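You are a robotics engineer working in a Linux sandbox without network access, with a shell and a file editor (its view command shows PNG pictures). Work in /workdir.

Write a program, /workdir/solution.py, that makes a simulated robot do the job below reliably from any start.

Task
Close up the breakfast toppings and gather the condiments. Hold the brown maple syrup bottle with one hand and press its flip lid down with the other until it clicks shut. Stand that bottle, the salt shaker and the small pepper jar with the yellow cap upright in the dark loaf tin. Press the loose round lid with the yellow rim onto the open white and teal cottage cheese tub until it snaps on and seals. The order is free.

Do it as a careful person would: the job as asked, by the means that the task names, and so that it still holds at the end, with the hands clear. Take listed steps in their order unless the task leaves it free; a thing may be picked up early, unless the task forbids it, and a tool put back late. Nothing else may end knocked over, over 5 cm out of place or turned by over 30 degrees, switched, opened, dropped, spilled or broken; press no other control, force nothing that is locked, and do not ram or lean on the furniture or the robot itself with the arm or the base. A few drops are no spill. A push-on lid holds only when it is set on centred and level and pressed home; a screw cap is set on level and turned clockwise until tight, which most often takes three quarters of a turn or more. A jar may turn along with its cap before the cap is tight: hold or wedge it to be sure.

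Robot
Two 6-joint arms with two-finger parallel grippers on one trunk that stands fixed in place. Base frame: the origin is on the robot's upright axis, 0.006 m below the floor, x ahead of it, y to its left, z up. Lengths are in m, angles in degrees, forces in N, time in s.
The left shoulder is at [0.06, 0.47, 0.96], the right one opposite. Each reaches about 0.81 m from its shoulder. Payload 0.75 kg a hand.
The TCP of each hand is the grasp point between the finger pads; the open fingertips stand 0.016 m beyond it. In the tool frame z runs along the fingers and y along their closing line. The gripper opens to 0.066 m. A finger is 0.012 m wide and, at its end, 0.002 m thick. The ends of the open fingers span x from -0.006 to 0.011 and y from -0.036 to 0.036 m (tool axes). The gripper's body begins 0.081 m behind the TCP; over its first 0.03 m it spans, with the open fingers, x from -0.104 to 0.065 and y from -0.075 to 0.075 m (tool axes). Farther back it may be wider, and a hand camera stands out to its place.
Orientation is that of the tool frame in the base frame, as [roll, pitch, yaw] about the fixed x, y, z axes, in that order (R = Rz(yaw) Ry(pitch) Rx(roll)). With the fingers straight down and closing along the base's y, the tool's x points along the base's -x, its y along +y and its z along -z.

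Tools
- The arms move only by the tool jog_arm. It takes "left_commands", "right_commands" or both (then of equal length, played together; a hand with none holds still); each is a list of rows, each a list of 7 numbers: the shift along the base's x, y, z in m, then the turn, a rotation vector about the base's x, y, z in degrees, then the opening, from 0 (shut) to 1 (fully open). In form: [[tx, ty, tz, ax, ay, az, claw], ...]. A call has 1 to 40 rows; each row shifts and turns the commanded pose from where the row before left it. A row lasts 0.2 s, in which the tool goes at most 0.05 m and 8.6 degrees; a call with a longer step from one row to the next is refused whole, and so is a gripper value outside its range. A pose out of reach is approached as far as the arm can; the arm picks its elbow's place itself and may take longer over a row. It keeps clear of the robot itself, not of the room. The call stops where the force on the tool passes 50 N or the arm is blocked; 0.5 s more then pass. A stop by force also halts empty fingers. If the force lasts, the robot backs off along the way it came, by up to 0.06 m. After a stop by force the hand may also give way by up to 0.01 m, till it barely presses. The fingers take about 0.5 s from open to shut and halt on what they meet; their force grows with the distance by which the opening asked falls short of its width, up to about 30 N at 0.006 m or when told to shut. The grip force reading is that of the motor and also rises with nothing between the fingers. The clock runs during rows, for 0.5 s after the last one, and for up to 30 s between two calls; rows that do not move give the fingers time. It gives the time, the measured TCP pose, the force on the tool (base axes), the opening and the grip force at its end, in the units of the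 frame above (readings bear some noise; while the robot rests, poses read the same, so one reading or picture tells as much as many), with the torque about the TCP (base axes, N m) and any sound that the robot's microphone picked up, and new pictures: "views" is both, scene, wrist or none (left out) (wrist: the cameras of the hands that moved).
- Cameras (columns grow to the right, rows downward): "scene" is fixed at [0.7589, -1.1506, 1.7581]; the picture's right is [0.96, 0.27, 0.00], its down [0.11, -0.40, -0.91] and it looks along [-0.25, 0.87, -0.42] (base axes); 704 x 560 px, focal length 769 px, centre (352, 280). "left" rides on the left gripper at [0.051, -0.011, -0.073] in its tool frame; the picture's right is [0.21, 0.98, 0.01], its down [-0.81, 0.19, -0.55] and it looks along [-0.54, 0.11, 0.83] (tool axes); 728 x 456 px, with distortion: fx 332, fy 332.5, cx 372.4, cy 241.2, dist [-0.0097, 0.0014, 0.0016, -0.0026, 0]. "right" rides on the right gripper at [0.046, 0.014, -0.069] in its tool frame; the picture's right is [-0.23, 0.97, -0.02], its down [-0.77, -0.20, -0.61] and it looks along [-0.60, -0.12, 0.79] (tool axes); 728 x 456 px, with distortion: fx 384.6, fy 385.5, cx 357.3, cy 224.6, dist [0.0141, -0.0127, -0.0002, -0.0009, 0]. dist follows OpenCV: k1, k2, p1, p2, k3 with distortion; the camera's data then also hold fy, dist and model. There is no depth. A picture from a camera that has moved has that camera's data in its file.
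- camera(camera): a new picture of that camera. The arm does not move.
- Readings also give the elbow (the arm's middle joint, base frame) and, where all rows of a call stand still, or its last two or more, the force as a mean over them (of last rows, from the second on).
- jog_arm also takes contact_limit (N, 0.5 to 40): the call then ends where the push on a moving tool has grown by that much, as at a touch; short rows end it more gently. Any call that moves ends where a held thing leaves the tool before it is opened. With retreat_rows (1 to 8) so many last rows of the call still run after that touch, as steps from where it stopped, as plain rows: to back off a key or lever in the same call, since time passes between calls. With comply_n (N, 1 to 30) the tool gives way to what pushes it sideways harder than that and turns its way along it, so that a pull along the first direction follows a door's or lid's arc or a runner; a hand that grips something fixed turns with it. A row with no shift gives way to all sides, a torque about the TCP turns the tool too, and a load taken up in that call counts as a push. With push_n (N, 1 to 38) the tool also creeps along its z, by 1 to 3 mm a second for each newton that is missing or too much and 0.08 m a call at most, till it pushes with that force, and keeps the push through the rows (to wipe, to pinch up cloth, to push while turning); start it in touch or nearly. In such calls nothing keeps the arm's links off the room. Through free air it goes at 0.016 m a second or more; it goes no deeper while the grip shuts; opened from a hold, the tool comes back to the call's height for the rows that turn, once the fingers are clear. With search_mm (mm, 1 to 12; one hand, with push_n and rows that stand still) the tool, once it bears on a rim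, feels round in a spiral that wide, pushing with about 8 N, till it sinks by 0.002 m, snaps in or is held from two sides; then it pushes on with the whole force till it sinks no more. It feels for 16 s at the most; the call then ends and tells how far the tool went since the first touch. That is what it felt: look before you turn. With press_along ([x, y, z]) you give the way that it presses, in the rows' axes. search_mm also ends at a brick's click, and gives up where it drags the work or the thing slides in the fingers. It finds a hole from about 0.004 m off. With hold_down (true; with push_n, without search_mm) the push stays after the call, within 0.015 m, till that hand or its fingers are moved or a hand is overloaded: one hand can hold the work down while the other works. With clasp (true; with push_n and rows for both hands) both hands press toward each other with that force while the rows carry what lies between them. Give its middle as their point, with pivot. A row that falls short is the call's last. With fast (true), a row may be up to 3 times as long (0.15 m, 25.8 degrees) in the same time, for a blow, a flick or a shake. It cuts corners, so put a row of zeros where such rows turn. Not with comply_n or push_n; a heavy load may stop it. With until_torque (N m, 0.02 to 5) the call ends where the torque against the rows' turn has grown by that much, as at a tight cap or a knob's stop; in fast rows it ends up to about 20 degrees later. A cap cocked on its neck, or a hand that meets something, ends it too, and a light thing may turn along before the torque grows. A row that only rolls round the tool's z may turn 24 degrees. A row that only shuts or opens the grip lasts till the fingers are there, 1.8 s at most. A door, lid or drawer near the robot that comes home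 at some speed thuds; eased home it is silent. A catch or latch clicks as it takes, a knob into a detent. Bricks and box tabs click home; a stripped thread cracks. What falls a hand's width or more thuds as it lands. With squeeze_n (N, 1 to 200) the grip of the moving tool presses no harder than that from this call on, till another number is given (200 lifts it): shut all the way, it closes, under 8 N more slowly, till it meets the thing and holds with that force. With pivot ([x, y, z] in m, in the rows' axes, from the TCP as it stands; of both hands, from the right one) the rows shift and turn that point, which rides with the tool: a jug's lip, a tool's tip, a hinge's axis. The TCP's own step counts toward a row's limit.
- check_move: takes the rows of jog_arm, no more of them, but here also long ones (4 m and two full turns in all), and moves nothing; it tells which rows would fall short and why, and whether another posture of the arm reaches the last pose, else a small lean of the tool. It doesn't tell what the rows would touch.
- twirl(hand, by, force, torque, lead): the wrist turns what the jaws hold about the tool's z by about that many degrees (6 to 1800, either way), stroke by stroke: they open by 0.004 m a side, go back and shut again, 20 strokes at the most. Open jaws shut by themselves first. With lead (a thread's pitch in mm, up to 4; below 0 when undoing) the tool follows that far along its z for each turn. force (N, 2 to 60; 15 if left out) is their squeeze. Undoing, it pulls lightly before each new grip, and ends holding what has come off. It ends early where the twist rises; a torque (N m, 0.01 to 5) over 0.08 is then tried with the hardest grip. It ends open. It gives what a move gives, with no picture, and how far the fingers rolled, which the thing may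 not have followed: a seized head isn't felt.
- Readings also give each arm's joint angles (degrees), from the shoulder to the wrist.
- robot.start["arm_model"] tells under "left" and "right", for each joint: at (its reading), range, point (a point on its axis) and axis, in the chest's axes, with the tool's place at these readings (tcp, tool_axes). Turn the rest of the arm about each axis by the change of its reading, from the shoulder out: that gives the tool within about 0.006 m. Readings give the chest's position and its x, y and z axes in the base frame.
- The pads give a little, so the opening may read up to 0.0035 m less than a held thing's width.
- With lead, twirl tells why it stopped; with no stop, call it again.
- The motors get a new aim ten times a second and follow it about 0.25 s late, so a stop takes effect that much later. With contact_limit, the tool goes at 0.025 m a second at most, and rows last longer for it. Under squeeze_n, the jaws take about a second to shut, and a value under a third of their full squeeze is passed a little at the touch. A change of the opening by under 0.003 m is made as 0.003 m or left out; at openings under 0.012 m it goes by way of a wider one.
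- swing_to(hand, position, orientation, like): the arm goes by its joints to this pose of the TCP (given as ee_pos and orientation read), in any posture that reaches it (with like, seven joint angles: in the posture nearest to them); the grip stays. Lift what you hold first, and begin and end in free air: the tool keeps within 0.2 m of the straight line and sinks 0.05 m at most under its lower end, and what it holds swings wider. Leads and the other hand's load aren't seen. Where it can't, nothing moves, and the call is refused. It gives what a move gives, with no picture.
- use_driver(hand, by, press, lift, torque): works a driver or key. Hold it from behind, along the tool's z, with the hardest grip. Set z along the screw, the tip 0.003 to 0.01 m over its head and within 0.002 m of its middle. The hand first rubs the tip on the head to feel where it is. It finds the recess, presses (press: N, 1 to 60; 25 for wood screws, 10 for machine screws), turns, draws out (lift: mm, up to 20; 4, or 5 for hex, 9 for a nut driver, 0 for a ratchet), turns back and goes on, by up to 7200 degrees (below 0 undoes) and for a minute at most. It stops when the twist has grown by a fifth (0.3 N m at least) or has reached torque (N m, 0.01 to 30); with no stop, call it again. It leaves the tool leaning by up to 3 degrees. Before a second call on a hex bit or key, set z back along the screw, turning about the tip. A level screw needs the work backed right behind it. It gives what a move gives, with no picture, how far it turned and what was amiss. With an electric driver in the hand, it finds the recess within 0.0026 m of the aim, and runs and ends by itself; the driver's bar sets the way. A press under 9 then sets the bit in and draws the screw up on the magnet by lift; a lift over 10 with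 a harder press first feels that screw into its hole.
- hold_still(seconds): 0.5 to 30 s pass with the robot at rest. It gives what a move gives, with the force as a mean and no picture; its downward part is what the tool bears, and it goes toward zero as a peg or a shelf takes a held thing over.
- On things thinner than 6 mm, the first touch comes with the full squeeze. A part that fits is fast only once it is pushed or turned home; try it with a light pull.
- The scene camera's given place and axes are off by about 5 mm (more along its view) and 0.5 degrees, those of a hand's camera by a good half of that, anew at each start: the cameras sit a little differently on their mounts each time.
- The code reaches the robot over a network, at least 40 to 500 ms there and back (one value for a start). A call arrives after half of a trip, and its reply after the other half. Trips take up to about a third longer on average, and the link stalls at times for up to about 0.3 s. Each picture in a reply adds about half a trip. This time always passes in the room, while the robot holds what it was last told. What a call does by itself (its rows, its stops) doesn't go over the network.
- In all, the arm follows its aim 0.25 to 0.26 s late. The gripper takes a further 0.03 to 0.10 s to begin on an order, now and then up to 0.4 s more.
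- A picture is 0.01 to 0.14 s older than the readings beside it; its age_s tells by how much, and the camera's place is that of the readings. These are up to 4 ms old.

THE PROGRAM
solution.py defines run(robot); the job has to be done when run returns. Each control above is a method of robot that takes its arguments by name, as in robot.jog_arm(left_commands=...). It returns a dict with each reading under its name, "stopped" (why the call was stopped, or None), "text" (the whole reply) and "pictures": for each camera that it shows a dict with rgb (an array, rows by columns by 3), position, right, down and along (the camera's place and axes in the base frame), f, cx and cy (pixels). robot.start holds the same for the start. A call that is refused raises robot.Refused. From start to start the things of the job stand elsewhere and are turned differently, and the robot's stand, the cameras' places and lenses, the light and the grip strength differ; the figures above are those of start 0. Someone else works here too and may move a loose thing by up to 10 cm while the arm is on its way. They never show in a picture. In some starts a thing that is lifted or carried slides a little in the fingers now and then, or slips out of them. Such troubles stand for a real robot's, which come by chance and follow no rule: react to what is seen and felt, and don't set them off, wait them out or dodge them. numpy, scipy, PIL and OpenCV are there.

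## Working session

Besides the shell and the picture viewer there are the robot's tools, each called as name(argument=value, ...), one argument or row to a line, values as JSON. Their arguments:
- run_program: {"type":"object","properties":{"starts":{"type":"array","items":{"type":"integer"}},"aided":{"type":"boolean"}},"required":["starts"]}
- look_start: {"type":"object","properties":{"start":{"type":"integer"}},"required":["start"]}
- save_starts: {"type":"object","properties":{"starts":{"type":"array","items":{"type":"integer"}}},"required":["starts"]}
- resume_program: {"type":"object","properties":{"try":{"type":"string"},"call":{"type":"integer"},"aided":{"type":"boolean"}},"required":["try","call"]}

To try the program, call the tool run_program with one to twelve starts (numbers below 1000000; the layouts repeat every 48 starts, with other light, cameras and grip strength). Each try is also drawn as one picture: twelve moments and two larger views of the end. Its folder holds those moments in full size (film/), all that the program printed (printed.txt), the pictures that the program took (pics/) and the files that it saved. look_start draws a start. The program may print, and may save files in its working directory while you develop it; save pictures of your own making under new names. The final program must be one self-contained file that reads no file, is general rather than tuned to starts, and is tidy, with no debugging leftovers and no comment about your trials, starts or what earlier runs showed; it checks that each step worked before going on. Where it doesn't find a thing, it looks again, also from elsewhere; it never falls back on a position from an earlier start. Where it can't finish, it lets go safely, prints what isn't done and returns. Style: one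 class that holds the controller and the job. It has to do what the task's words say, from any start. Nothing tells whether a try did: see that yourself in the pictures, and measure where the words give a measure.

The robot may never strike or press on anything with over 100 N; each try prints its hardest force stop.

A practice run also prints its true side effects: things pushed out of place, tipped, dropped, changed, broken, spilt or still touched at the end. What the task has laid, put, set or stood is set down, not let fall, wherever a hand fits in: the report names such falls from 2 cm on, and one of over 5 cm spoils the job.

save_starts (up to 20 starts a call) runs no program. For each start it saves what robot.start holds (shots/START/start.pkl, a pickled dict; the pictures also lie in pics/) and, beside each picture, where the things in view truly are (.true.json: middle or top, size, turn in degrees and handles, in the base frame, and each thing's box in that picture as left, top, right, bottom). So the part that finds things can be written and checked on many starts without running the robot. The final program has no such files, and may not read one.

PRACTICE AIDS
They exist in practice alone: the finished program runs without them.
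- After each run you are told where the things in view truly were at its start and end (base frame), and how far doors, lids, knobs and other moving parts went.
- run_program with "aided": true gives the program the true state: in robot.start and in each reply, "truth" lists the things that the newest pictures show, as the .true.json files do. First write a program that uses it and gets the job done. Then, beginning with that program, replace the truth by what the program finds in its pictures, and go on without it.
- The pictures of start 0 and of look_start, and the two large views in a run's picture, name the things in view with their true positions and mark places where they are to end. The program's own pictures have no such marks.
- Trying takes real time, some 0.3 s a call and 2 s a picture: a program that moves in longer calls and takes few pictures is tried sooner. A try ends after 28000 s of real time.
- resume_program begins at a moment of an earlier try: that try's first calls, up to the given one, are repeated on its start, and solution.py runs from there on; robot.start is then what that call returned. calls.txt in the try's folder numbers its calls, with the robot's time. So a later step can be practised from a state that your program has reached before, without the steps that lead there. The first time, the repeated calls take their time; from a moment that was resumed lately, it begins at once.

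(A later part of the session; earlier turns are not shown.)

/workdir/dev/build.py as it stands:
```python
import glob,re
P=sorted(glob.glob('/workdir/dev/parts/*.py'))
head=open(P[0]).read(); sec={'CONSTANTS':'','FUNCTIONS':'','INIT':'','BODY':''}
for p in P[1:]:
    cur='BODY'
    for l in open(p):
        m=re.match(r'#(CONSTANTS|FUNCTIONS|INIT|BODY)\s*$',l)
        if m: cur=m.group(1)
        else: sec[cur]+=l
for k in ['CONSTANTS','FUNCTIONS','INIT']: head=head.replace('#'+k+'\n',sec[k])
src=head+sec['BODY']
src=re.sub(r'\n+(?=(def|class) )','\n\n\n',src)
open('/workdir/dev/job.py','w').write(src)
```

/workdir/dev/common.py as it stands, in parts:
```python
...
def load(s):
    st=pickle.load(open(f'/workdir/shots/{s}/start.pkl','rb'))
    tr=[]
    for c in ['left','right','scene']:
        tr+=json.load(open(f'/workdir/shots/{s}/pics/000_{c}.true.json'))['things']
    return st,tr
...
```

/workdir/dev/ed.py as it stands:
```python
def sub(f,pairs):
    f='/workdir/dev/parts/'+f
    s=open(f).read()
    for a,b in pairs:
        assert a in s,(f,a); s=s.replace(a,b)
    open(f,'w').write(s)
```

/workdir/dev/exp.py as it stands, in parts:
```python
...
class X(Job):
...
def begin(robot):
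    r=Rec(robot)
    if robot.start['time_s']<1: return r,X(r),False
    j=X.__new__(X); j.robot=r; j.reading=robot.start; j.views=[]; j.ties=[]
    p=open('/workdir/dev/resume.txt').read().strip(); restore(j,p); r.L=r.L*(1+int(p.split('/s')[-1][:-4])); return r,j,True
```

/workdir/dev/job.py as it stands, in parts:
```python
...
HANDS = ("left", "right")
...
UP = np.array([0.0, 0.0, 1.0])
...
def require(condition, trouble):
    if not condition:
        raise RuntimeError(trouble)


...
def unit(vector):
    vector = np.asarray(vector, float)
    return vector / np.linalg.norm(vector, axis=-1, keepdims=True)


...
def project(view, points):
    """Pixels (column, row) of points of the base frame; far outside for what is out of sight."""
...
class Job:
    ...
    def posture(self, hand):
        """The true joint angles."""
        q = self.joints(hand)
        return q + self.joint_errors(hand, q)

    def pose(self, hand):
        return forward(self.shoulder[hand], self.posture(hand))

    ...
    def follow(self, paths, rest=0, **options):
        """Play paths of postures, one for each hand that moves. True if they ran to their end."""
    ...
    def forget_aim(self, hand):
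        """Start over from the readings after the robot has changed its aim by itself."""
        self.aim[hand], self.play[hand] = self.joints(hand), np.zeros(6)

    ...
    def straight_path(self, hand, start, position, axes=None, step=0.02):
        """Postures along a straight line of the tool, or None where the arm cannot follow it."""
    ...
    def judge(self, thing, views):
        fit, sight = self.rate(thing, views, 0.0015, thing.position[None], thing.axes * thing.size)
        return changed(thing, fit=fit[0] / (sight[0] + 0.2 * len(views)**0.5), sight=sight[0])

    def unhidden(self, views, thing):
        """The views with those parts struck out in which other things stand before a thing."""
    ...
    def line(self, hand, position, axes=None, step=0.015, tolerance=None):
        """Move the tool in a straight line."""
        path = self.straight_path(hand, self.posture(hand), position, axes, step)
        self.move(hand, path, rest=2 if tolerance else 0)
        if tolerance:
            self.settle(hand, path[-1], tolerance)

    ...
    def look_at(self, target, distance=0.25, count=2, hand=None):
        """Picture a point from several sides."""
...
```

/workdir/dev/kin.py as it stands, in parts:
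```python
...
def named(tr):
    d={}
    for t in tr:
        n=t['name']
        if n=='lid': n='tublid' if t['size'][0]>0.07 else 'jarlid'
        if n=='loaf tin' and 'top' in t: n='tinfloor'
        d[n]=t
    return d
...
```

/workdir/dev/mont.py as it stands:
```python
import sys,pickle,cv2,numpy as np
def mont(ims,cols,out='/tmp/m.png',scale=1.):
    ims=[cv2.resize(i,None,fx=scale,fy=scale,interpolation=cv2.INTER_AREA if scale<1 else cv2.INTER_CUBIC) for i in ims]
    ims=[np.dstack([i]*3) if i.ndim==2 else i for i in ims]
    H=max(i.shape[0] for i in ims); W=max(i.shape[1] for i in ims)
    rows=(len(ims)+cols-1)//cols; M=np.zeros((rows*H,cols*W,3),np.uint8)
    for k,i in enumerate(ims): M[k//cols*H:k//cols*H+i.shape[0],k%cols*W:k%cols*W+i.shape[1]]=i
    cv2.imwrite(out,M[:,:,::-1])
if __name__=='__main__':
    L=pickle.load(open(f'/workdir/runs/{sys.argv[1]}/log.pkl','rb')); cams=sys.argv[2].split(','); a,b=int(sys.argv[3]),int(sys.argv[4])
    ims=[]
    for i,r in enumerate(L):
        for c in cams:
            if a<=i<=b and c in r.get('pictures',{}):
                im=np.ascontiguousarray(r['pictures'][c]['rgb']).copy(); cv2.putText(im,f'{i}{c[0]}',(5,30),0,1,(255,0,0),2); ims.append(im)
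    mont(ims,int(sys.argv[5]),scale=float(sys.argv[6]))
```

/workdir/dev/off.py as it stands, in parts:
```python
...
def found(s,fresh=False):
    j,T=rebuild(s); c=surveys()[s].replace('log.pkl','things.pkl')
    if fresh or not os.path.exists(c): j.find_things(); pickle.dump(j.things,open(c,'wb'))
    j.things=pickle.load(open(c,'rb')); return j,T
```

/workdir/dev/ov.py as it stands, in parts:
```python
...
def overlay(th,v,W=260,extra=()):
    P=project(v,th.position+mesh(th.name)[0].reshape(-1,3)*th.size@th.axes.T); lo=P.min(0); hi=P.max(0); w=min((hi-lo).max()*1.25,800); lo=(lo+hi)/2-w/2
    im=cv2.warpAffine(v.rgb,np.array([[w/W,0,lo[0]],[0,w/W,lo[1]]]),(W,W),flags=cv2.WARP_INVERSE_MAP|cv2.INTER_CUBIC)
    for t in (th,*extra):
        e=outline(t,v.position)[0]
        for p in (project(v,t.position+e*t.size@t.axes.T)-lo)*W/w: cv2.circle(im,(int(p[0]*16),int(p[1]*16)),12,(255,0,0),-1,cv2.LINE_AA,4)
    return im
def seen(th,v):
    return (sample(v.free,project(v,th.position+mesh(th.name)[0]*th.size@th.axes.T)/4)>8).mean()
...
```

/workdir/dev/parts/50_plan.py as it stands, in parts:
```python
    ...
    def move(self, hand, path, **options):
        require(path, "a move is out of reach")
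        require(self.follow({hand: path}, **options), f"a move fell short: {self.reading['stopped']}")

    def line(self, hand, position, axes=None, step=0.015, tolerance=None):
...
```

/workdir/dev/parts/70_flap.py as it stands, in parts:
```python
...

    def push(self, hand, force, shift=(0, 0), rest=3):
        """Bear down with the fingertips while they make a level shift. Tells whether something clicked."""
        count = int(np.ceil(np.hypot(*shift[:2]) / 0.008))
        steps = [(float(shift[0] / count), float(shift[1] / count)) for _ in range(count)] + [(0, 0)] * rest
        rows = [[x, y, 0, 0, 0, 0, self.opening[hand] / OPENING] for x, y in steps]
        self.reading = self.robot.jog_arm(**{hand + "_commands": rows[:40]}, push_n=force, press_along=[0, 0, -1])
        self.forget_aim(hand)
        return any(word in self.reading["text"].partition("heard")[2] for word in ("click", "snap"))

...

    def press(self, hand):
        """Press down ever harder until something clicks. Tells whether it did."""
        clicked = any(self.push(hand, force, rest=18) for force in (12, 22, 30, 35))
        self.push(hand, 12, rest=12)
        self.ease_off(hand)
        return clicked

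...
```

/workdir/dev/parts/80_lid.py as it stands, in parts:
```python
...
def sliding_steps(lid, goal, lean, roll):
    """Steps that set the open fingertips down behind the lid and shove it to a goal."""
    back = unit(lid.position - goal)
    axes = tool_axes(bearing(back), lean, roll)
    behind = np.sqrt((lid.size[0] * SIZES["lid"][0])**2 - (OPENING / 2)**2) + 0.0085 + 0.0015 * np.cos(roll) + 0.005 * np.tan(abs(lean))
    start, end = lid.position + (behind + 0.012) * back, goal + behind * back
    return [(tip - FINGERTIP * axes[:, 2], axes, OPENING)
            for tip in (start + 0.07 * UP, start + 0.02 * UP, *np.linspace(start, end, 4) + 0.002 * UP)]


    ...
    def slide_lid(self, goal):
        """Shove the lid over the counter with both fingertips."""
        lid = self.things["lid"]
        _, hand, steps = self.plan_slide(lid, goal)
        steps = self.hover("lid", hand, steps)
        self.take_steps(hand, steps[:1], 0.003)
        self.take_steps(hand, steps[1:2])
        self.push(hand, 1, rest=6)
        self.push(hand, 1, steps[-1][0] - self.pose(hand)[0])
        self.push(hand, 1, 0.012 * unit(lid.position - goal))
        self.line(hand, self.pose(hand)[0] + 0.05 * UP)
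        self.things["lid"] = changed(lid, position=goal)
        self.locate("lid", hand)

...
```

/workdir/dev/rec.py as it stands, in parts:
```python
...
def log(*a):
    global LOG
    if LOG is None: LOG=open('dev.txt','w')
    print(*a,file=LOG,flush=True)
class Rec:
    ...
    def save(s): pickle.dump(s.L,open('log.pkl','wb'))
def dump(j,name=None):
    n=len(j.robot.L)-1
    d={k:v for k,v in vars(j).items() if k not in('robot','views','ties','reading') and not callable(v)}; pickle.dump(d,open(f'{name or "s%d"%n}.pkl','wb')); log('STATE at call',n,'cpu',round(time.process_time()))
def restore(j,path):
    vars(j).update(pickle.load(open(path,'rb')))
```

```bash
cd /workdir/runs && grep -v 'look_at\|take_pict' 026_start6/dev.txt | cut -c1-200 | head -52
```

```text
STATE at call 134 cpu 0
PINCHPLAN 2.6 right [ 0.3403 -0.1779  0.9088] [ -2.35  45.   -90.  ]
  #135 368.2 hover/park/go l19 [0.2825, 0.4748, 1.235] F[8.6, -1.9, 10.6] w0.0661 0.0  
  #136 376.1 slide_lid/hover/go r33 [0.5004, -0.1807, 0.9821] F[-15.8, -12.3, -5.8] w0.0655 0.1  
CONFIRM lid [ 0.4449 -0.1834  0.9088] yaw0 tilt0.0 fit0.75/0.78 s0.9 shift [-0.6 -1.2  0. ]
  #138 380.1 slide_lid/take_steps/line r8 [0.4982, -0.1851, 0.9435] F[2.7, 2.3, 6.3] w0.0655 0.1  
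  #139 381.5 slide_lid/take_steps/line r3 [0.497, -0.1866, 0.9246] F[2.7, 2.8, 5.9] w0.0655 0.0  
  #140 383.6 lay_lid/slide_lid/push r6 [0.497, -0.1867, 0.9246] F[3.0, 3.2, 6.6] w0.0655 0.0  
  #141 388.0 lay_lid/slide_lid/push r18 [0.3867, -0.1871, 0.9237] F[15.1, 10.3, 4.6] w0.0655 0.2  
      TRUE tublid [0.347, -0.179, 0.915] by [-97.   0.   0.] tilt 0 yaw -91.0 
  #142 389.9 lay_lid/slide_lid/push r5 [0.3899, -0.1862, 0.9237] F[-9.4, -8.6, 0.7] w0.0655 0.0  
  #143 391.5 lay_lid/slide_lid/line r4 [0.3911, -0.1839, 0.9644] F[0.5, 0.0, -8.6] w0.0655 0.0  
LOCATED lid [ 0.348  -0.1834  0.9088] yaw0 tilt0.0 fit0.79/0.78 s3.0 shift [ 7.7 -5.5  0. ]
STATE at call 147 cpu 1
PINCHPLAN 2.2 right [ 0.3401 -0.1831  0.9088] [ -2.35  45.   -90.  ]
  #148 406.9 slide_lid/hover/go r20 [0.4005, -0.1804, 0.9987] F[-13.4, -11.0, -4.0] w0.0655 0.1  
CONFIRM lid [ 0.3476 -0.1836  0.9088] yaw0 tilt0.0 fit0.75/0.78 s0.9 shift [-0.4 -0.2  0. ]
  #150 411.1 slide_lid/take_steps/line r9 [0.4017, -0.1821, 0.9479] F[2.4, 3.1, 6.6] w0.0655 0.0  
  #151 412.6 slide_lid/take_steps/line r3 [0.4029, -0.1834, 0.9297] F[2.6, 2.1, 6.2] w0.0655 0.3  
  #152 414.6 lay_lid/slide_lid/push r6 [0.4027, -0.1837, 0.9279] F[1.1, -0.1, 6.4] w0.0655 0.1  
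  #153 416.6 lay_lid/slide_lid/push r6 [0.3934, -0.1853, 0.9277] F[21.5, 9.4, 6.0] w0.0655 0.1  
  #154 418.4 lay_lid/slide_lid/push r5 [0.3913, -0.1837, 0.9278] F[-12.4, -9.4, 3.0] w0.0651 0.1  
  #155 420.1 lay_lid/slide_lid/line r4 [0.3949, -0.1818, 0.9644] F[-0.1, 0.2, -8.7] w0.0655 0.0  
LOCATED lid [ 0.348  -0.1832  0.9088] yaw0 tilt0.0 fit0.79/0.78 s3.0 shift [ 7.9 -0.2  0. ]
STATE at call 159 cpu 3
PINCHPLAN 2.2 right [ 0.3401 -0.1829  0.9088] [ -2.35  45.   -90.  ]
  #160 435.4 slide_lid/hover/go r17 [0.4008, -0.179, 0.9942] F[2.7, 3.2, 6.3] w0.0655 0.1  
CONFIRM lid [ 0.3476 -0.1842  0.9088] yaw0 tilt0.0 fit0.75/0.78 s0.9 shift [-0.4 -1.   0. ]
  #162 439.4 slide_lid/take_steps/line r8 [0.4019, -0.1821, 0.9479] F[2.5, 2.0, 7.5] w0.0655 0.0  
  #163 440.8 slide_lid/take_steps/line r3 [0.4025, -0.1837, 0.9302] F[1.7, 1.4, 6.2] w0.0655 0.2  
  #164 442.9 lay_lid/slide_lid/push r6 [0.4027, -0.1836, 0.928] F[3.7, 3.7, 7.8] w0.0655 0.0  
  #165 444.9 lay_lid/slide_lid/push r6 [0.3915, -0.1859, 0.9277] F[18.9, 11.1, 6.1] w0.0658 0.8  
  #166 446.7 lay_lid/slide_lid/push r5 [0.3911, -0.1843, 0.9277] F[-11.8, -9.3, 1.2] w0.0651 0.1  
  #167 448.4 lay_lid/slide_lid/line r4 [0.394, -0.183, 0.9665] F[-0.8, -1.3, -9.4] w0.0655 0.1  
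LOCATED lid [ 0.3481 -0.1834  0.9088] yaw0 tilt0.0 fit0.79/0.78 s3.0 shift [ 7.9 -0.5  0. ]
STATE at call 171 cpu 4
PINCHPLAN 2.2 right [ 0.3401 -0.1831  0.9088] [ -2.35  45.   -90.  ]
  #172 462.2 slide_lid/hover/go r17 [0.3981, -0.1763, 0.9952] F[1.0, 1.8, 7.5] w0.0655 0.1  
CONFIRM lid [ 0.3478 -0.1841  0.9088] yaw0 tilt0.0 fit0.75/0.78 s0.9 shift [-0.3 -0.6  0. ]
  #174 466.4 slide_lid/take_steps/line r9 [0.4025, -0.1821, 0.9464] F[2.3, 2.2, 6.3] w0.0655 0.0  
  #175 467.9 slide_lid/take_steps/line r3 [0.4033, -0.1839, 0.9301] F[2.7, 2.5, 6.1] w0.0655 0.1  
  #176 469.9 lay_lid/slide_lid/push r6 [0.4037, -0.1842, 0.928] F[4.8, 4.4, 8.8] w0.0655 0.2  
  #177 471.9 lay_lid/slide_lid/push r6 [0.3932, -0.1862, 0.9279] F[18.8, 8.6, 5.8] w0.0655 0.1  
  #178 473.8 lay_lid/slide_lid/push r5 [0.3915, -0.1848, 0.928] F[-12.7, -9.8, 1.7] w0.0651 0.1  
  #179 475.4 lay_lid/slide_lid/line r4 [0.3941, -0.1824, 0.9668] F[0.1, -0.7, -8.9] w0.0655 0.1  
LOCATED lid [ 0.3481 -0.1834  0.9088] yaw0 tilt0.0 fit0.79/0.78 s3.0 shift [ 8.  -0.3  0. ]
STATE at call 183 cpu 5
PINCHPLAN 2.2 right [ 0.3401 -0.183   0.9088] [ -2.35  45.   -90.  ]
  #184 490.6 slide_lid/hover/go r19 [0.3992, -0.1796, 0.9944] F[2.8, 2.3, 6.1] w0.0655 0.1  
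CONFIRM lid [ 0.348  -0.1839  0.9088] yaw0 tilt0.0 fit0.75/0.78 s0.9 shift [-0.1 -0.6  0. ]
  #186 494.5 slide_lid/take_steps/line r8 [0.401, -0.1835, 0.9457] F[-1.2, -0.2, 4.6] w0.0655 0.1  
  #187 496.0 slide_lid/take_steps/line r3 [0.4028, -0.1834, 0.9298] F[3.0, 2.9, 6.3] w0.0655 0.1  
```

```bash
cd /workdir/dev && python - <<'EOF'
from ed import sub
s=open('parts/70_flap.py').read()
a=s.index('    def push'); b=s.index('    def press')
s=s[:a]+'''    def push(self, hand, force, towards=None, rest=3):
        """Bear down with the fingertips, at rest or on a level way. Tells whether something clicked."""
        path = [] if towards is None else self.straight_path(
            hand, self.posture(hand), np.r_[towards[:2], self.pose(hand)[0][2]], step=0.008)
        self.follow({hand: path or []}, rest, push_n=force, press_along=[0, 0, -1])
        return any(word in self.reading["text"].partition("heard")[2] for word in ("click", "snap"))

    def ease_off(self, hand):
        """Relax the arm before it rises, so that the fingertips drag nothing along."""
        self.push(hand, 1, rest=18)
        self.line(hand, self.pose(hand)[0] + 0.04 * UP)

'''+s[b:]
open('parts/70_flap.py','w').write(s)
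sub('80_lid.py',[('''        self.push(hand, 1, steps[-1][0] - self.pose(hand)[0])
        self.push(hand, 1, 0.012 * unit(lid.position - goal))
''','''        for back in (0.006, 0, 0.012):
            self.push(hand, 1, steps[-1][0] + back * unit(lid.position - goal))
'''),('+ 0.0085 +','+ 0.005 +')])
EOF
python build.py
```

```text
(no output)
```

resume_program(
  try="024_start6",
  call=134,
  aided=true,
)

```text
start 6: the program ran to its end; ended at 424 s after 25 calls; force stops 0; side effects: yoghurt/cap is still touched; picture: runs/027_start6/film.png
truly, at the start (base frame, m): maple flavor bottle middle [0.372, 0.163, 0.998], turned -84.0 degrees; maple flavor bottle flip lid middle [0.404, 0.167, 1.103], turned to 115.8 degrees (shut 0.0, open 150.0); spice jar middle [0.461, -0.031, 0.963], turned 51.0 degrees; salt shaker middle [0.446, 0.223, 0.953], turned -54.0 degrees; dairy tub middle [0.586, -0.138, 0.968], turned -178.0 degrees; flour ramekin middle [0.484, -0.484, 0.934], turned -72.0 degrees; pastry blender middle [0.476, -0.721, 0.925], turned -92.0 degrees; rolling pin middle [0.536, 0.695, 0.938], turned -81.0 degrees; lid middle [0.444, -0.179, 0.915], turned -93.0 degrees; cereal bowl middle [0.637, -0.35, 0.945], turned -95.0 degrees; teaspoon middle [0.604, -0.587, 0.917], turned -5.0 degrees
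truly, at the end (base frame, m): maple flavor bottle middle [0.619, 0.265, 1.002], turned 171.0 degrees; maple flavor bottle flip lid middle [0.619, 0.266, 1.094], turned to -0.0 degrees (shut 0.0, open 150.0); loaf tin top [0.602, 0.196, 0.914], turned -108.0 degrees; spice jar middle [0.603, 0.207, 0.967], turned 23.0 degrees; salt shaker middle [0.586, 0.139, 0.958], turned -1.0 degrees; dairy tub middle [0.586, -0.138, 0.968], turned -178.0 degrees; lid middle [0.342, -0.175, 0.934], turned -92.0 degrees; flour ramekin middle [0.484, -0.484, 0.934], turned -72.0 degrees; cereal bowl middle [0.637, -0.35, 0.945], turned -95.0 degrees; island middle drawer middle [0.572, 0.096, 0.764], slid to 0.0 (shut 0.0, open 0.42); rolling pin middle [0.536, 0.695, 0.938], turned -81.0 degrees
truly, parts that move: maple flavor bottle flip lid turns from 0 (shut) to 150 (open) degrees: 115.8 at the start, -0 to 115.8 on the way, -0 at the end; island middle drawer slides from 0 (shut) to 420 (open) mm: 0 at the start, 0 to 0 on the way, 0 at the end; island right drawer slides from 0 (shut) to 420 (open) mm: 0 at the start, 0 to 0 on the way, 0 at the end
a move fell short: stopped in row 3 (right hand): the held thing left the tool; the commanded pose is now the measured one
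```

```bash
cd /workdir/runs && grep -v 'look_at\|take_pict' 027_start6/dev.txt | cut -c1-200 | head -52
```

```text
STATE at call 134 cpu 0
PINCHPLAN 2.5 right [ 0.3403 -0.1779  0.9088] [ -2.35  45.   -90.  ]
  #135 368.2 hover/park/go l19 [0.2816, 0.4753, 1.2352] F[8.5, -1.9, 11.7] w0.0661 0.0  
  #136 376.4 slide_lid/hover/go r33 [0.4977, -0.1811, 0.9818] F[-11.1, -8.5, -2.3] w0.0655 0.1  
CONFIRM lid [ 0.4446 -0.1835  0.9088] yaw0 tilt0.0 fit0.74/0.78 s0.9 shift [-1.  -1.3  0. ]
  #138 380.2 slide_lid/take_steps/line r7 [0.4937, -0.1849, 0.9439] F[2.7, 1.9, 5.9] w0.0655 0.1  
  #139 381.6 slide_lid/take_steps/line r3 [0.4933, -0.1873, 0.9245] F[2.5, 2.7, 6.5] w0.0655 0.0  
  #140 383.6 lay_lid/slide_lid/push r6 [0.4933, -0.1873, 0.9245] F[2.1, 2.5, 6.6] w0.0655 0.0  
  #141 387.9 lay_lid/slide_lid/push r17 [0.3882, -0.1859, 0.9236] F[15.2, 9.8, 4.9] w0.0658 0.2  
      TRUE tublid [0.349, -0.178, 0.915] by [-95.   1.   0.] tilt 0 yaw -92.0 
  #142 389.7 lay_lid/slide_lid/push r5 [0.376, -0.1841, 0.9231] F[8.0, -1.4, 0.3] w0.0655 0.1  
      TRUE tublid [0.337, -0.176, 0.915] by [-12.   2.   0.] tilt 0 yaw -92.0 
  #143 391.5 lay_lid/slide_lid/push r5 [0.3773, -0.1809, 0.9232] F[-18.1, -17.2, 7.0] w0.0661 1.2  
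  #144 393.2 lay_lid/slide_lid/line r4 [0.3761, -0.1785, 0.9652] F[0.0, -0.5, -9.0] w0.0655 0.1  
LOCATED lid [ 0.3366 -0.1788  0.9088] yaw0 tilt0.0 fit0.79/0.78 s3.0 shift [-3.8 -0.9  0. ]
STATE at call 148 cpu 1
PINCHPLAN 0.1 right [ 0.3366 -0.1788  0.9088] [ -2.35  45.   -90.  ]
  #149 406.7 lay_lid/hover/go r12 [0.2524, -0.1827, 0.9544] F[0.0, 1.7, 5.8] w0.0655 0.0  
CONFIRM lid [ 0.3372 -0.1785  0.9088] yaw0 tilt0.0 fit0.74/0.78 s0.9 shift [0.6 0.3 0. ]
  #151 410.6 lay_lid/take_steps/line r6 [0.2734, -0.1842, 0.9359] F[-1.1, 3.8, 6.1] w0.0444 0.1  
  #152 412.1 take_steps/line/settle r3 [0.2752, -0.1864, 0.9347] F[-0.6, 4.3, 3.9] w0.0444 0.1  
  #153 413.5 take_steps/line/settle r3 [0.2753, -0.1879, 0.9351] F[1.9, 3.0, 3.8] w0.0444 0.1  
  #154 414.9 take_steps/line/settle r3 [0.275, -0.1879, 0.935] F[2.1, 0.8, 3.8] w0.0444 0.1  
  #155 417.0 lay_lid/take_steps/line r6 [0.2944, -0.1869, 0.9172] F[-1.1, 2.5, 6.6] w0.0444 0.2  
  #156 418.4 take_steps/line/settle r3 [0.2961, -0.1882, 0.9146] F[-0.9, 3.9, 4.6] w0.0444 0.0  
  #157 420.0 lay_lid/take_steps/line r1 [0.2967, -0.189, 0.9122] F[0.0, 2.2, 9.3] w0.0304 0.1  
  #158 421.7 lay_lid/take_steps/line r2 [0.2952, -0.188, 0.9233] F[3.2, -0.4, -8.6] w0.0238 4.4  
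      TRUE tublid [0.339, -0.175, 0.922] by [2. 0. 7.] tilt 7 yaw -92.0 
  #159 424.1 lay_lid/take_steps/line r3 [0.2966, -0.1875, 0.9457] F[-0.7, 0.2, 1.0] w0.0147 24.0 stopped in row 3 (right hand): the held thing left the tool; the commanded pose is now the measured one
      TRUE tublid [0.342, -0.175, 0.934] by [ 3.  0. 12.] tilt 22 yaw -92.0 
TROUBLE a move fell short: stopped in row 3 (right hand): the held thing left the tool; the commanded pose is now the measured one
```

View /workdir/runs/027_start6/film.png

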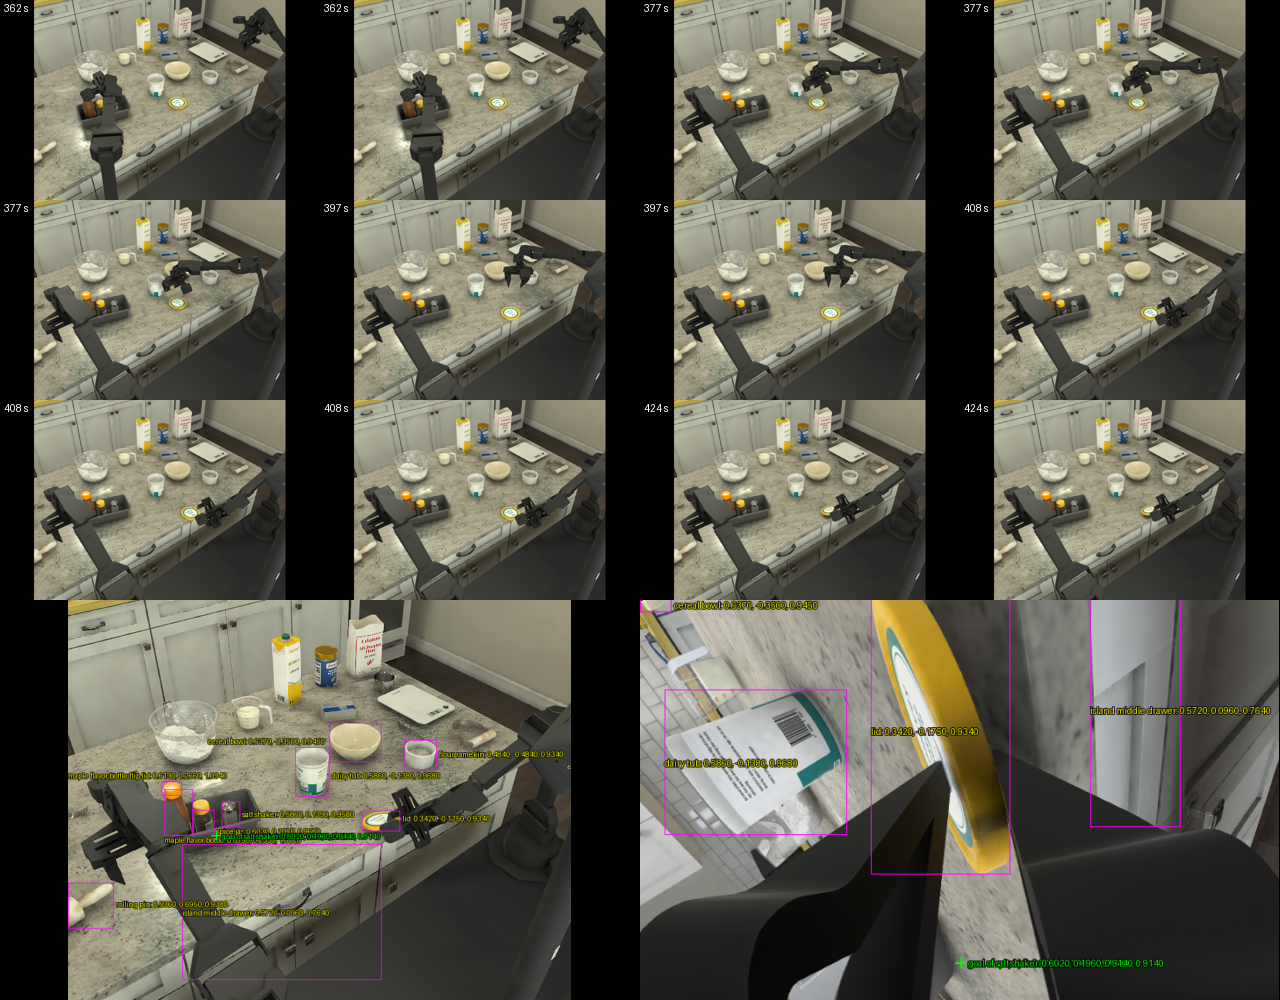

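```bash
cd /workdir/dev && python - <<'EOF'
from ed import sub
sub('50_plan.py',[('''        require(self.follow({hand: path}, **options), f"a move fell short: {self.reading['stopped']}")
''','''        done = self.follow({hand: path}, **options)
        if not self.load[hand] and "left the tool" in (self.reading["stopped"] or ""):
            done = self.follow({hand: path[-1:]}, **options)
        require(done, f"a move fell short: {self.reading['stopped']}")
''')])
sub('80_lid.py',[('''        for back in (0.006, 0, 0.012):
            self.push(hand, 1, steps[-1][0] + back * unit(lid.position - goal))
        self.line(hand, self.pose(hand)[0] + 0.05 * UP)
''','''        back = unit(lid.position - goal)
        self.push(hand, 1, steps[-1][0] + 0.004 * back)
        self.push(hand, 1, steps[-1][0] + 0.002 * back)
        self.line(hand, self.pose(hand)[0] + 0.05 * UP + 0.012 * back)
''')])
EOF
python build.py;  echo /workdir/runs/027_start6/s148.pkl > resume.txt
```

```text
(no output)
```

resume_program(
  try="027_start6",
  call=148,
  aided=true,
)

```text
start 6: the program ran to its end; ended at 589 s after 87 calls; force stops 0; side effects: none; picture: runs/028_start6/film.png
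truly, at the start (base frame, m): maple flavor bottle middle [0.372, 0.163, 0.998], turned -84.0 degrees; maple flavor bottle flip lid middle [0.404, 0.167, 1.103], turned to 115.8 degrees (shut 0.0, open 150.0); spice jar middle [0.461, -0.031, 0.963], turned 51.0 degrees; salt shaker middle [0.446, 0.223, 0.953], turned -54.0 degrees; dairy tub middle [0.586, -0.138, 0.968], turned -178.0 degrees; flour ramekin middle [0.484, -0.484, 0.934], turned -72.0 degrees; pastry blender middle [0.476, -0.721, 0.925], turned -92.0 degrees; rolling pin middle [0.536, 0.695, 0.938], turned -81.0 degrees; lid middle [0.444, -0.179, 0.915], turned -93.0 degrees; cereal bowl middle [0.637, -0.35, 0.945], turned -95.0 degrees; teaspoon middle [0.604, -0.587, 0.917], turned -5.0 degrees
truly, at the end (base frame, m): maple flavor bottle middle [0.619, 0.265, 1.002], turned 171.0 degrees; maple flavor bottle flip lid middle [0.619, 0.266, 1.094], turned to -0.0 degrees (shut 0.0, open 150.0); loaf tin top [0.602, 0.196, 0.914], turned -108.0 degrees; spice jar middle [0.603, 0.207, 0.967], turned 23.0 degrees; salt shaker middle [0.586, 0.139, 0.958], turned -1.0 degrees; dairy tub middle [0.587, -0.138, 0.968], turned -178.0 degrees; lid middle [0.587, -0.138, 1.024], turned -111.0 degrees; cereal bowl middle [0.637, -0.35, 0.945], turned -95.0 degrees; lid middle [0.603, 0.207, 1.014], turned 23.0 degrees; loaf tin middle [0.602, 0.196, 0.947], turned -108.0 degrees; flour ramekin middle [0.484, -0.484, 0.934], turned -72.0 degrees; island middle drawer middle [0.572, 0.096, 0.764], slid to 0.0 (shut 0.0, open 0.42); rolling pin middle [0.536, 0.695, 0.938], turned -81.0 degrees
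truly, parts that move: maple flavor bottle flip lid turns from 0 (shut) to 150 (open) degrees: 115.8 at the start, -0 to 115.8 on the way, -0 at the end; island middle drawer slides from 0 (shut) to 420 (open) mm: 0 at the start, 0 to 0 on the way, 0 at the end; island right drawer slides from 0 (shut) to 420 (open) mm: 0 at the start, 0 to 0 on the way, 0 at the end
```

```bash
cd /workdir/runs && grep -v 'look_at\|take_pict\|settle' 028_start6/dev.txt | cut -c1-220 | tail -n +5; ls 028_start6/pics | grep png | tr '\n' ' '
```

```text
  #151 410.3 lay_lid/take_steps/line r6 [0.273, -0.185, 0.9351] F[-1.1, 3.9, 5.8] w0.0444 0.1  
  #153 413.8 lay_lid/take_steps/line r6 [0.2953, -0.1877, 0.9152] F[-1.8, 2.4, 5.1] w0.0444 0.1  
  #155 416.8 lay_lid/take_steps/line r1 [0.2957, -0.1886, 0.9119] F[-3.5, 7.1, 9.6] w0.0311 1.3  
  #156 419.2 lay_lid/take_steps/line r2 [0.296, -0.1876, 0.9303] F[0.0, 0.3, 0.8] w0.0199 17.7 stopped in row 2 (right hand): the held thing left the tool; the commanded pose is now the measured one ['stopped in row 2 (r
      TRUE tublid [0.34, -0.175, 0.926] by [ 3.  0. 11.] tilt 12 yaw -92.0 
  #157 420.3 lay_lid/take_steps/line r1 [0.2956, -0.1877, 0.9287] F[-2.7, -6.2, 8.6] w0.0203 19.2  
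  #158 421.5 lay_lid/take_steps/line r2 [0.2945, -0.1865, 0.9339] F[-0.4, -0.1, -7.9] w0.0192 7.2  
      TRUE tublid [0.341, -0.175, 0.927] by [1. 0. 2.] tilt 14 yaw -92.0 
  #159 423.5 lay_lid/take_steps/line r3 [0.3007, -0.1872, 0.9556] F[0.6, 1.1, -10.0] w0.0136 1.5  
      TRUE tublid [0.345, -0.176, 0.939] by [ 4. -1. 12.] tilt 29 yaw -92.0 
  #160 425.7 lay_lid/take_steps/line r2 [0.3133, -0.1876, 0.9721] F[-0.3, -2.0, 0.4] w0.0077 25.8 stopped in row 2 (right hand): the held thing left the tool; the commanded pose is now the measured one ['stopped in row 2
      TRUE tublid [0.349, -0.176, 0.949] by [ 4.  0. 10.] tilt 44 yaw -91.0 
  #161 426.7 lay_lid/take_steps/line r1 [0.3134, -0.1876, 0.972] F[-1.7, -7.1, 8.9] w0.0073 25.8  
  #162 428.3 lay_lid/take_steps/line r1 [0.3126, -0.1853, 0.9672] F[-6.8, -10.7, 0.4] w0.0098 3.7  
      TRUE tublid [0.347, -0.175, 0.948] by [-2.  1. -1.] tilt 41 yaw -92.0 
  #163 429.9 _run_code/lay_lid/set_fingers r3 [0.3141, -0.1848, 0.9682] F[-3.4, -8.0, 2.0] w0.0084 25.4  
  #164 431.6 _run_code/lay_lid/line r4 [0.3129, -0.1815, 1.0134] F[0.5, 0.7, -9.0] w0.0053 17.0  
      TRUE tublid [0.34, -0.173, 0.989] by [-8.  2. 41.] tilt 55 yaw -92.0 
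  #166 438.3 lay_lid/hover/go r21 [0.5586, -0.146, 1.0988] F[-13.4, -14.7, -5.4] w0.0053 16.9  
      TRUE tublid [0.59, -0.139, 1.09] by [250.  34. 101.] tilt 29 yaw -99.0 
CONFIRM tub [ 0.5853 -0.1435  0.9088] yaw0 tilt0.0 fit0.25/0.61 s0.3 shift [-3.3 -2.1  0. ]
  #168 442.4 lay_lid/take_steps/line r8 [0.5532, -0.1521, 1.0589] F[2.9, 5.2, 8.2] w0.0056 17.7  
      TRUE tublid [0.586, -0.142, 1.052] by [ -4.  -3. -38.] tilt 26 yaw -99.0 
      TRUE tublid [0.584, -0.141, 1.05] by [-2.  1. -1.] tilt 23 yaw -99.0 
  #172 448.1 lay_lid/take_steps/line r4 [0.5444, -0.1477, 1.0415] F[1.7, 2.8, 6.1] w0.015 0.0  
      TRUE tublid [0.581, -0.139, 1.041] by [-3.  2. -9.] tilt 12 yaw -101.0 
  #177 455.1 lay_lid/take_steps/line r3 [0.5458, -0.1508, 1.039] F[1.2, 4.3, 5.1] w0.0213 0.1  
      TRUE tublid [0.582, -0.141, 1.038] by [-1. -1. -3.] tilt 10 yaw -99.0 
      TRUE tublid [0.582, -0.14, 1.037] by [ 0.  1. -1.] tilt 8 yaw -99.0 
  #180 459.6 lay_lid/take_steps/line r5 [0.5404, -0.1461, 1.0338] F[-0.3, 0.5, -8.5] w0.0262 0.1  
      TRUE tublid [0.581, -0.14, 1.034] by [-1.  0. -3.] tilt 5 yaw -100.0 
      TRUE tublid [0.582, -0.141, 1.036] by [ 1. -1.  2.] tilt 7 yaw -99.0 
  #185 466.7 lay_lid/take_steps/line r4 [0.5309, -0.1413, 1.0364] F[-0.4, 0.5, -9.0] w0.0304 0.0  
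      TRUE tublid [0.58, -0.139, 1.033] by [-2.  1. -2.] tilt 3 yaw -101.0 
      TRUE tublid [0.582, -0.141, 1.035] by [ 2. -2.  2.] tilt 5 yaw -99.0 
  #190 474.3 lay_lid/take_steps/line r6 [0.5317, -0.14, 1.0469] F[-15.5, -15.8, -5.1] w0.0381 0.1  
      TRUE tublid [0.582, -0.141, 1.028] by [ 0. -1. -6.] tilt 7 yaw -100.0 
  #193 479.2 lay_lid/take_steps/line r7 [0.5344, -0.1386, 1.0479] F[-16.5, -16.9, -7.4] w0.0483 0.1  
  #195 482.0 lay_lid/take_steps/line r4 [0.5251, -0.1366, 1.0497] F[-10.7, -11.7, -5.1] w0.0522 0.2  
INSPECT lid [ 0.5843 -0.1448  1.0214] yaw-0 tilt6.6 fit0.81/0.78 s3.0 tub [ 0.5875 -0.1425  0.9088] yaw0 tilt0.0 fit0.48/0.61 s0.9 rel [ -3.3  -2.4 112.6]
STATE at call 202 cpu 2
  #203 503.1 seal_tub/hover/go r23 [0.5247, -0.1847, 1.0801] F[-19.5, -12.1, -10.3] w0.0661 0.0  
CONFIRM lid [ 0.5842 -0.1445  1.0214] yaw-0 tilt6.6 fit0.69/0.78 s0.9 shift [-0.   0.3  0. ]
  #205 507.3 seal_tub/take_steps/line r9 [0.5225, -0.1838, 1.0257] F[20.6, 12.3, 6.8] w0.0 20.6  
  #207 510.6 seal_tub/take_steps/line r5 [0.5389, -0.1755, 1.0361] F[-21.7, -13.0, -9.2] w0.0 20.3  
      TRUE tublid [0.587, -0.138, 1.025] by [ 5.  3. -3.] tilt 0 yaw -111.0 
  #210 515.3 seal_tub/take_steps/line r5 [0.5255, -0.1824, 1.0276] F[22.1, 12.8, 6.5] w0.0 20.6  
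INSPECT lid [ 0.5891 -0.1411  1.0185] yaw0 tilt0.1 fit0.80/0.78 s3.0 tub [ 0.5885 -0.1416  0.9088] yaw0 tilt0.0 fit0.50/0.61 s0.9 rel [  0.5   0.5 109.7]
STATE at call 218 cpu 3
  #219 542.6 seal_tub/hover/go r28 [0.5733, -0.1503, 1.099] F[-18.8, -10.3, -7.2] w0.0661 0.1  
CONFIRM lid [ 0.5886 -0.1414  1.0185] yaw0 tilt0.1 fit0.65/0.78 s0.6 shift [-0.5 -0.3  0. ]
  #221 547.0 seal_tub/take_steps/line r9 [0.5827, -0.149, 1.0535] F[2.5, 2.5, 8.0] w0.0 19.9  
  #224 551.1 seal_tub/take_steps/line r2 [0.5811, -0.1514, 1.0501] F[19.2, 10.5, 10.4] w0.0 20.7  
  #225 555.6 press/<genexpr>/push r18 [0.5815, -0.1523, 1.0495] F[13.2, 7.3, 19.3] w0.0 20.6  
  #226 560.0 press/<genexpr>/push r18 [0.5839, -0.1511, 1.048] F[15.3, 9.5, 30.5] w0.0 19.8  ['heard: snap']
  #227 563.2 seal_tub/press/push r12 [0.5819, -0.1521, 1.0479] F[-3.8, -2.0, 18.9] w0.0 21.5  
  #228 567.7 press/ease_off/push r18 [0.5798, -0.1523, 1.0485] F[-9.7, -6.1, 5.0] w0.0 20.0  
  #229 569.1 press/ease_off/line r3 [0.5763, -0.1528, 1.0638] F[-15.3, -8.4, -7.4] w0.0 20.7  
INSPECT lid [ 0.5887 -0.1413  1.0175] yaw0 tilt0.2 fit0.79/0.78 s3.0 tub [ 0.5928 -0.1425  0.9088] yaw0 tilt0.0 fit0.39/0.61 s0.8 rel [ -4.1   1.2 108.7]
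STATE at call 235 cpu 4
185_right.png 187_right.png 187_scene.png 203_right.png 203_scene.png 205_right.png 205_scene.png 209_right.png 214_right.png 217_right.png 223_right.png 228_right.png 231_right.png 233_right.png 237_right.png 237_scene.png 239_right.png 241_right.png 243_right.png 243_scene.png 253_right.png 253_scene.png 255_right.png 257_right.png 259_right.png 259_scene.png 271_right.png 271_scene.png 273_right.png 275_right.png 
```

```bash
cd /workdir/dev && cp ../solution.py full.py && cp ../runs/022_start33/s21.pkl ../runs/022_start33/s33.pkl && echo /workdir/runs/022_start33/s33.pkl > resume.txt && cat > ../solution.py <<'EOF'
import sys,time,glob
sys.path.insert(0,'/workdir/dev')
from exp import *
def run(robot):
    r,j,resumed=begin(robot)
    for h in HANDS: j.forget_aim(h)
    V=j.look_at(np.array([.35,.8,j.counter]),.28,5)
    V+=j.look_at(np.array([.3,.807,j.counter]),.2,3)
    j.V=V; j.T=r.truth
    dump(j); r.save()
EOF
```

```text
(no output)
```

resume_program(
  try="022_start33",
  call=33,
  aided=true,
)

```text
start 33: the program ran to its end; ended at 135 s after 16 calls; force stops 0; side effects: salt tipped; salt was dropped, not set down; salt shaker was let fall 7 cm into its place; picture: runs/029_start33/film.png
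truly, at the start (base frame, m): maple flavor bottle middle [0.335, 0.624, 0.995], turned -179.0 degrees; maple flavor bottle flip lid middle [0.336, 0.586, 1.095], turned to 139.8 degrees (shut 0.0, open 150.0); spice jar middle [0.464, 0.426, 0.96], turned 91.0 degrees; salt shaker middle [0.388, 0.842, 0.951], turned -125.0 degrees; dairy tub middle [0.649, 0.363, 0.965], turned -177.0 degrees; lid middle [0.464, 0.426, 1.008], turned 91.0 degrees; lid middle [0.344, 0.292, 0.913], turned -37.0 degrees; pastry blender middle [0.45, -0.271, 0.922], turned -88.0 degrees; kitchen scale tare button middle [0.612, -0.319, 0.928], slid to -0.0 (shut 0.0, open 0.002); flour ramekin middle [0.354, -0.111, 0.932], turned -76.0 degrees
truly, at the end (base frame, m): maple flavor bottle middle [0.335, 0.624, 0.995], turned -179.0 degrees; maple flavor bottle flip lid middle [0.336, 0.586, 1.095], turned to 139.8 degrees (shut 0.0, open 150.0); spice jar middle [0.464, 0.426, 0.96], turned 91.0 degrees; salt shaker middle [0.301, 0.807, 0.927], turned -71.0 degrees; dairy tub middle [0.649, 0.363, 0.965], turned -177.0 degrees; loaf tin middle [0.53, 0.644, 0.945], turned 93.0 degrees; lid middle [0.464, 0.426, 1.008], turned 91.0 degrees; pastry blender middle [0.45, -0.271, 0.922], turned -88.0 degrees; biscuit ring middle [0.677, 1.024, 0.95], turned -3.0 degrees; rolling pin middle [0.355, 1.156, 0.935], turned -67.0 degrees
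truly, parts that move: maple flavor bottle flip lid turns from 0 (shut) to 150 (open) degrees: 139.8 at the start, 139.8 to 139.8 on the way, 139.8 at the end; kitchen scale tare button slides from 0 (shut) to 2 (open) mm: -0 at the start, -0 to -0 on the way, -0 at the end; island middle drawer slides from 0 (shut) to 423 (open) mm: 0 at the start, 0 to 0 on the way, 0 at the end
```

```bash
cd /workdir/dev && cat > st.py <<'EOF'
"offline: load a dumped state"
from exp import *
from mont import mont
from ov import overlay
import rec,glob
rec.LOG=sys.stdout
def load(run,call=None):
    d=glob.glob(f'/workdir/runs/{run}')[0]
    call=call or max(int(p.split('/s')[-1][:-4]) for p in glob.glob(d+'/s*.pkl'))
    j=X.__new__(X); restore(j,f'{d}/s{call}.pkl'); L=pickle.load(open(d+'/log.pkl','rb')); j.reading=L[call]; j.L=L
    T={}
    for r in L[:call+1]: T.update(named(r.get('truth') or []))
    j.robot=SimpleNamespace(truth=T); return j
EOF
python - <<'EOF'
from st import *
j=load('029*'); print(j.T['salt shaker'])
ims=[]
for v in j.V:
    if v.camera!='scene':
        c=project(v,np.array(j.T['salt shaker']['centre'])); ims.append(cv2.resize(cv2.getRectSubPix(v.rgb,(200,200),tuple(map(float,c))),(320,320),interpolation=cv2.INTER_CUBIC))
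mont(ims,4)
EOF
```

```text
{'name': 'salt shaker', 'centre': [0.301, 0.807, 0.927], 'size': [0.043, 0.043, 0.087], 'yaw': -71.0, 'tilt': 93, 'foot_top_z': [0.894, 0.96]}
```

View /tmp/m.png

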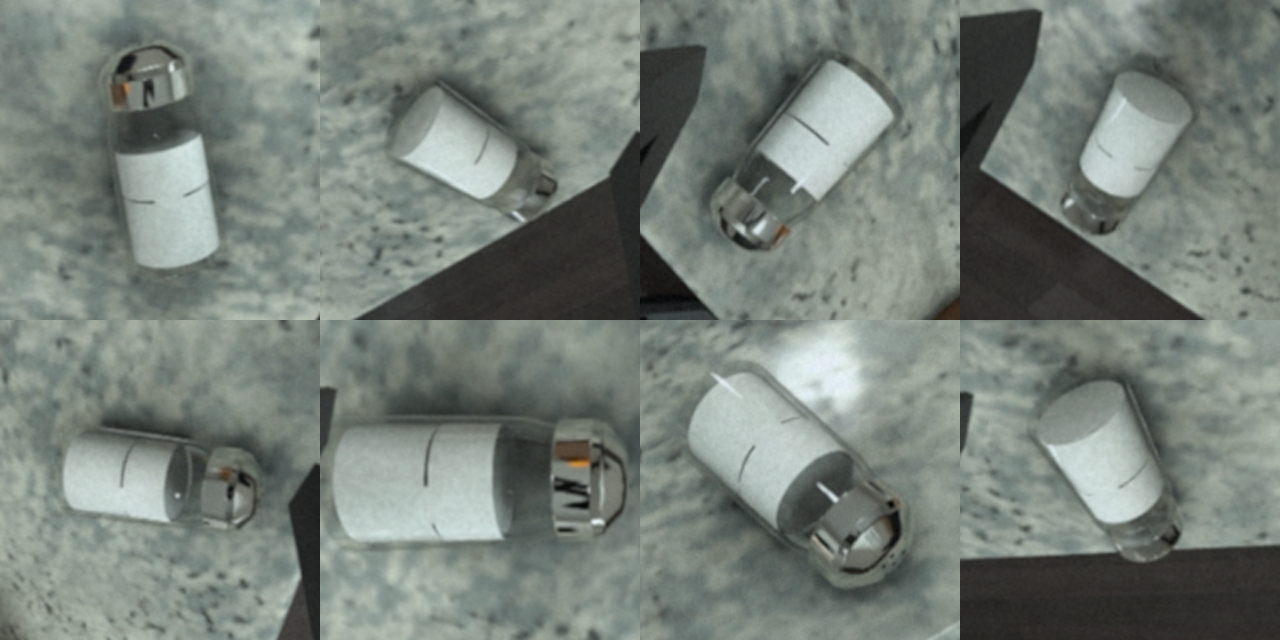

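```bash
cd /workdir/dev && export OMP_NUM_THREADS=1 OPENBLAS_NUM_THREADS=1; python - <<'EOF'
from ov import *
ims=[]
for s in (0,3,6,12,13,22,33,46):
    j,T=found(s); th=j.things['salt']; print(s,np.array(T['salt shaker']['size'])/(j.counter/.928),th.size/(j.counter/.928),round(th.fit,2),round(j.judge(th,j.unhidden(j.views,th)).fit,2))
    V=sorted([v for v in j.views if seen(th,v)>.85 and v.camera!='scene'],key=lambda v:-np.hypot(*unit(th.position-v.position)[:2])/np.linalg.norm(th.position-v.position))
    ims+=[overlay(th,v,320) for v in V[:1]]
mont(ims,4)
EOF
```

```text
0 [0.0441 0.0441 0.0881] [0.974  0.974  0.9253] 0.48 0.35
3 [0.0455 0.0455 0.0971] [1.0086 1.0086 1.0143] 0.47 0.35
6 [0.047  0.047  0.0878] [1.0277 1.0277 0.9086] 0.47 0.35
12 [0.0428 0.0428 0.0948] [0.9461 0.9461 1.0001] 0.31 0.3
13 [0.0469 0.0469 0.0973] [1.0521 1.0521 1.0356] 0.46 0.35
22 [0.0462 0.0462 0.0924] [1.0033 1.0033 0.9621] 0.39 0.3
33 [0.044 0.044 0.089] [0.9701 0.9701 0.9386] 0.35 0.29
46 [0.0442 0.0442 0.0907] [0.9557 0.9557 0.9512] 0.36 0.31
```

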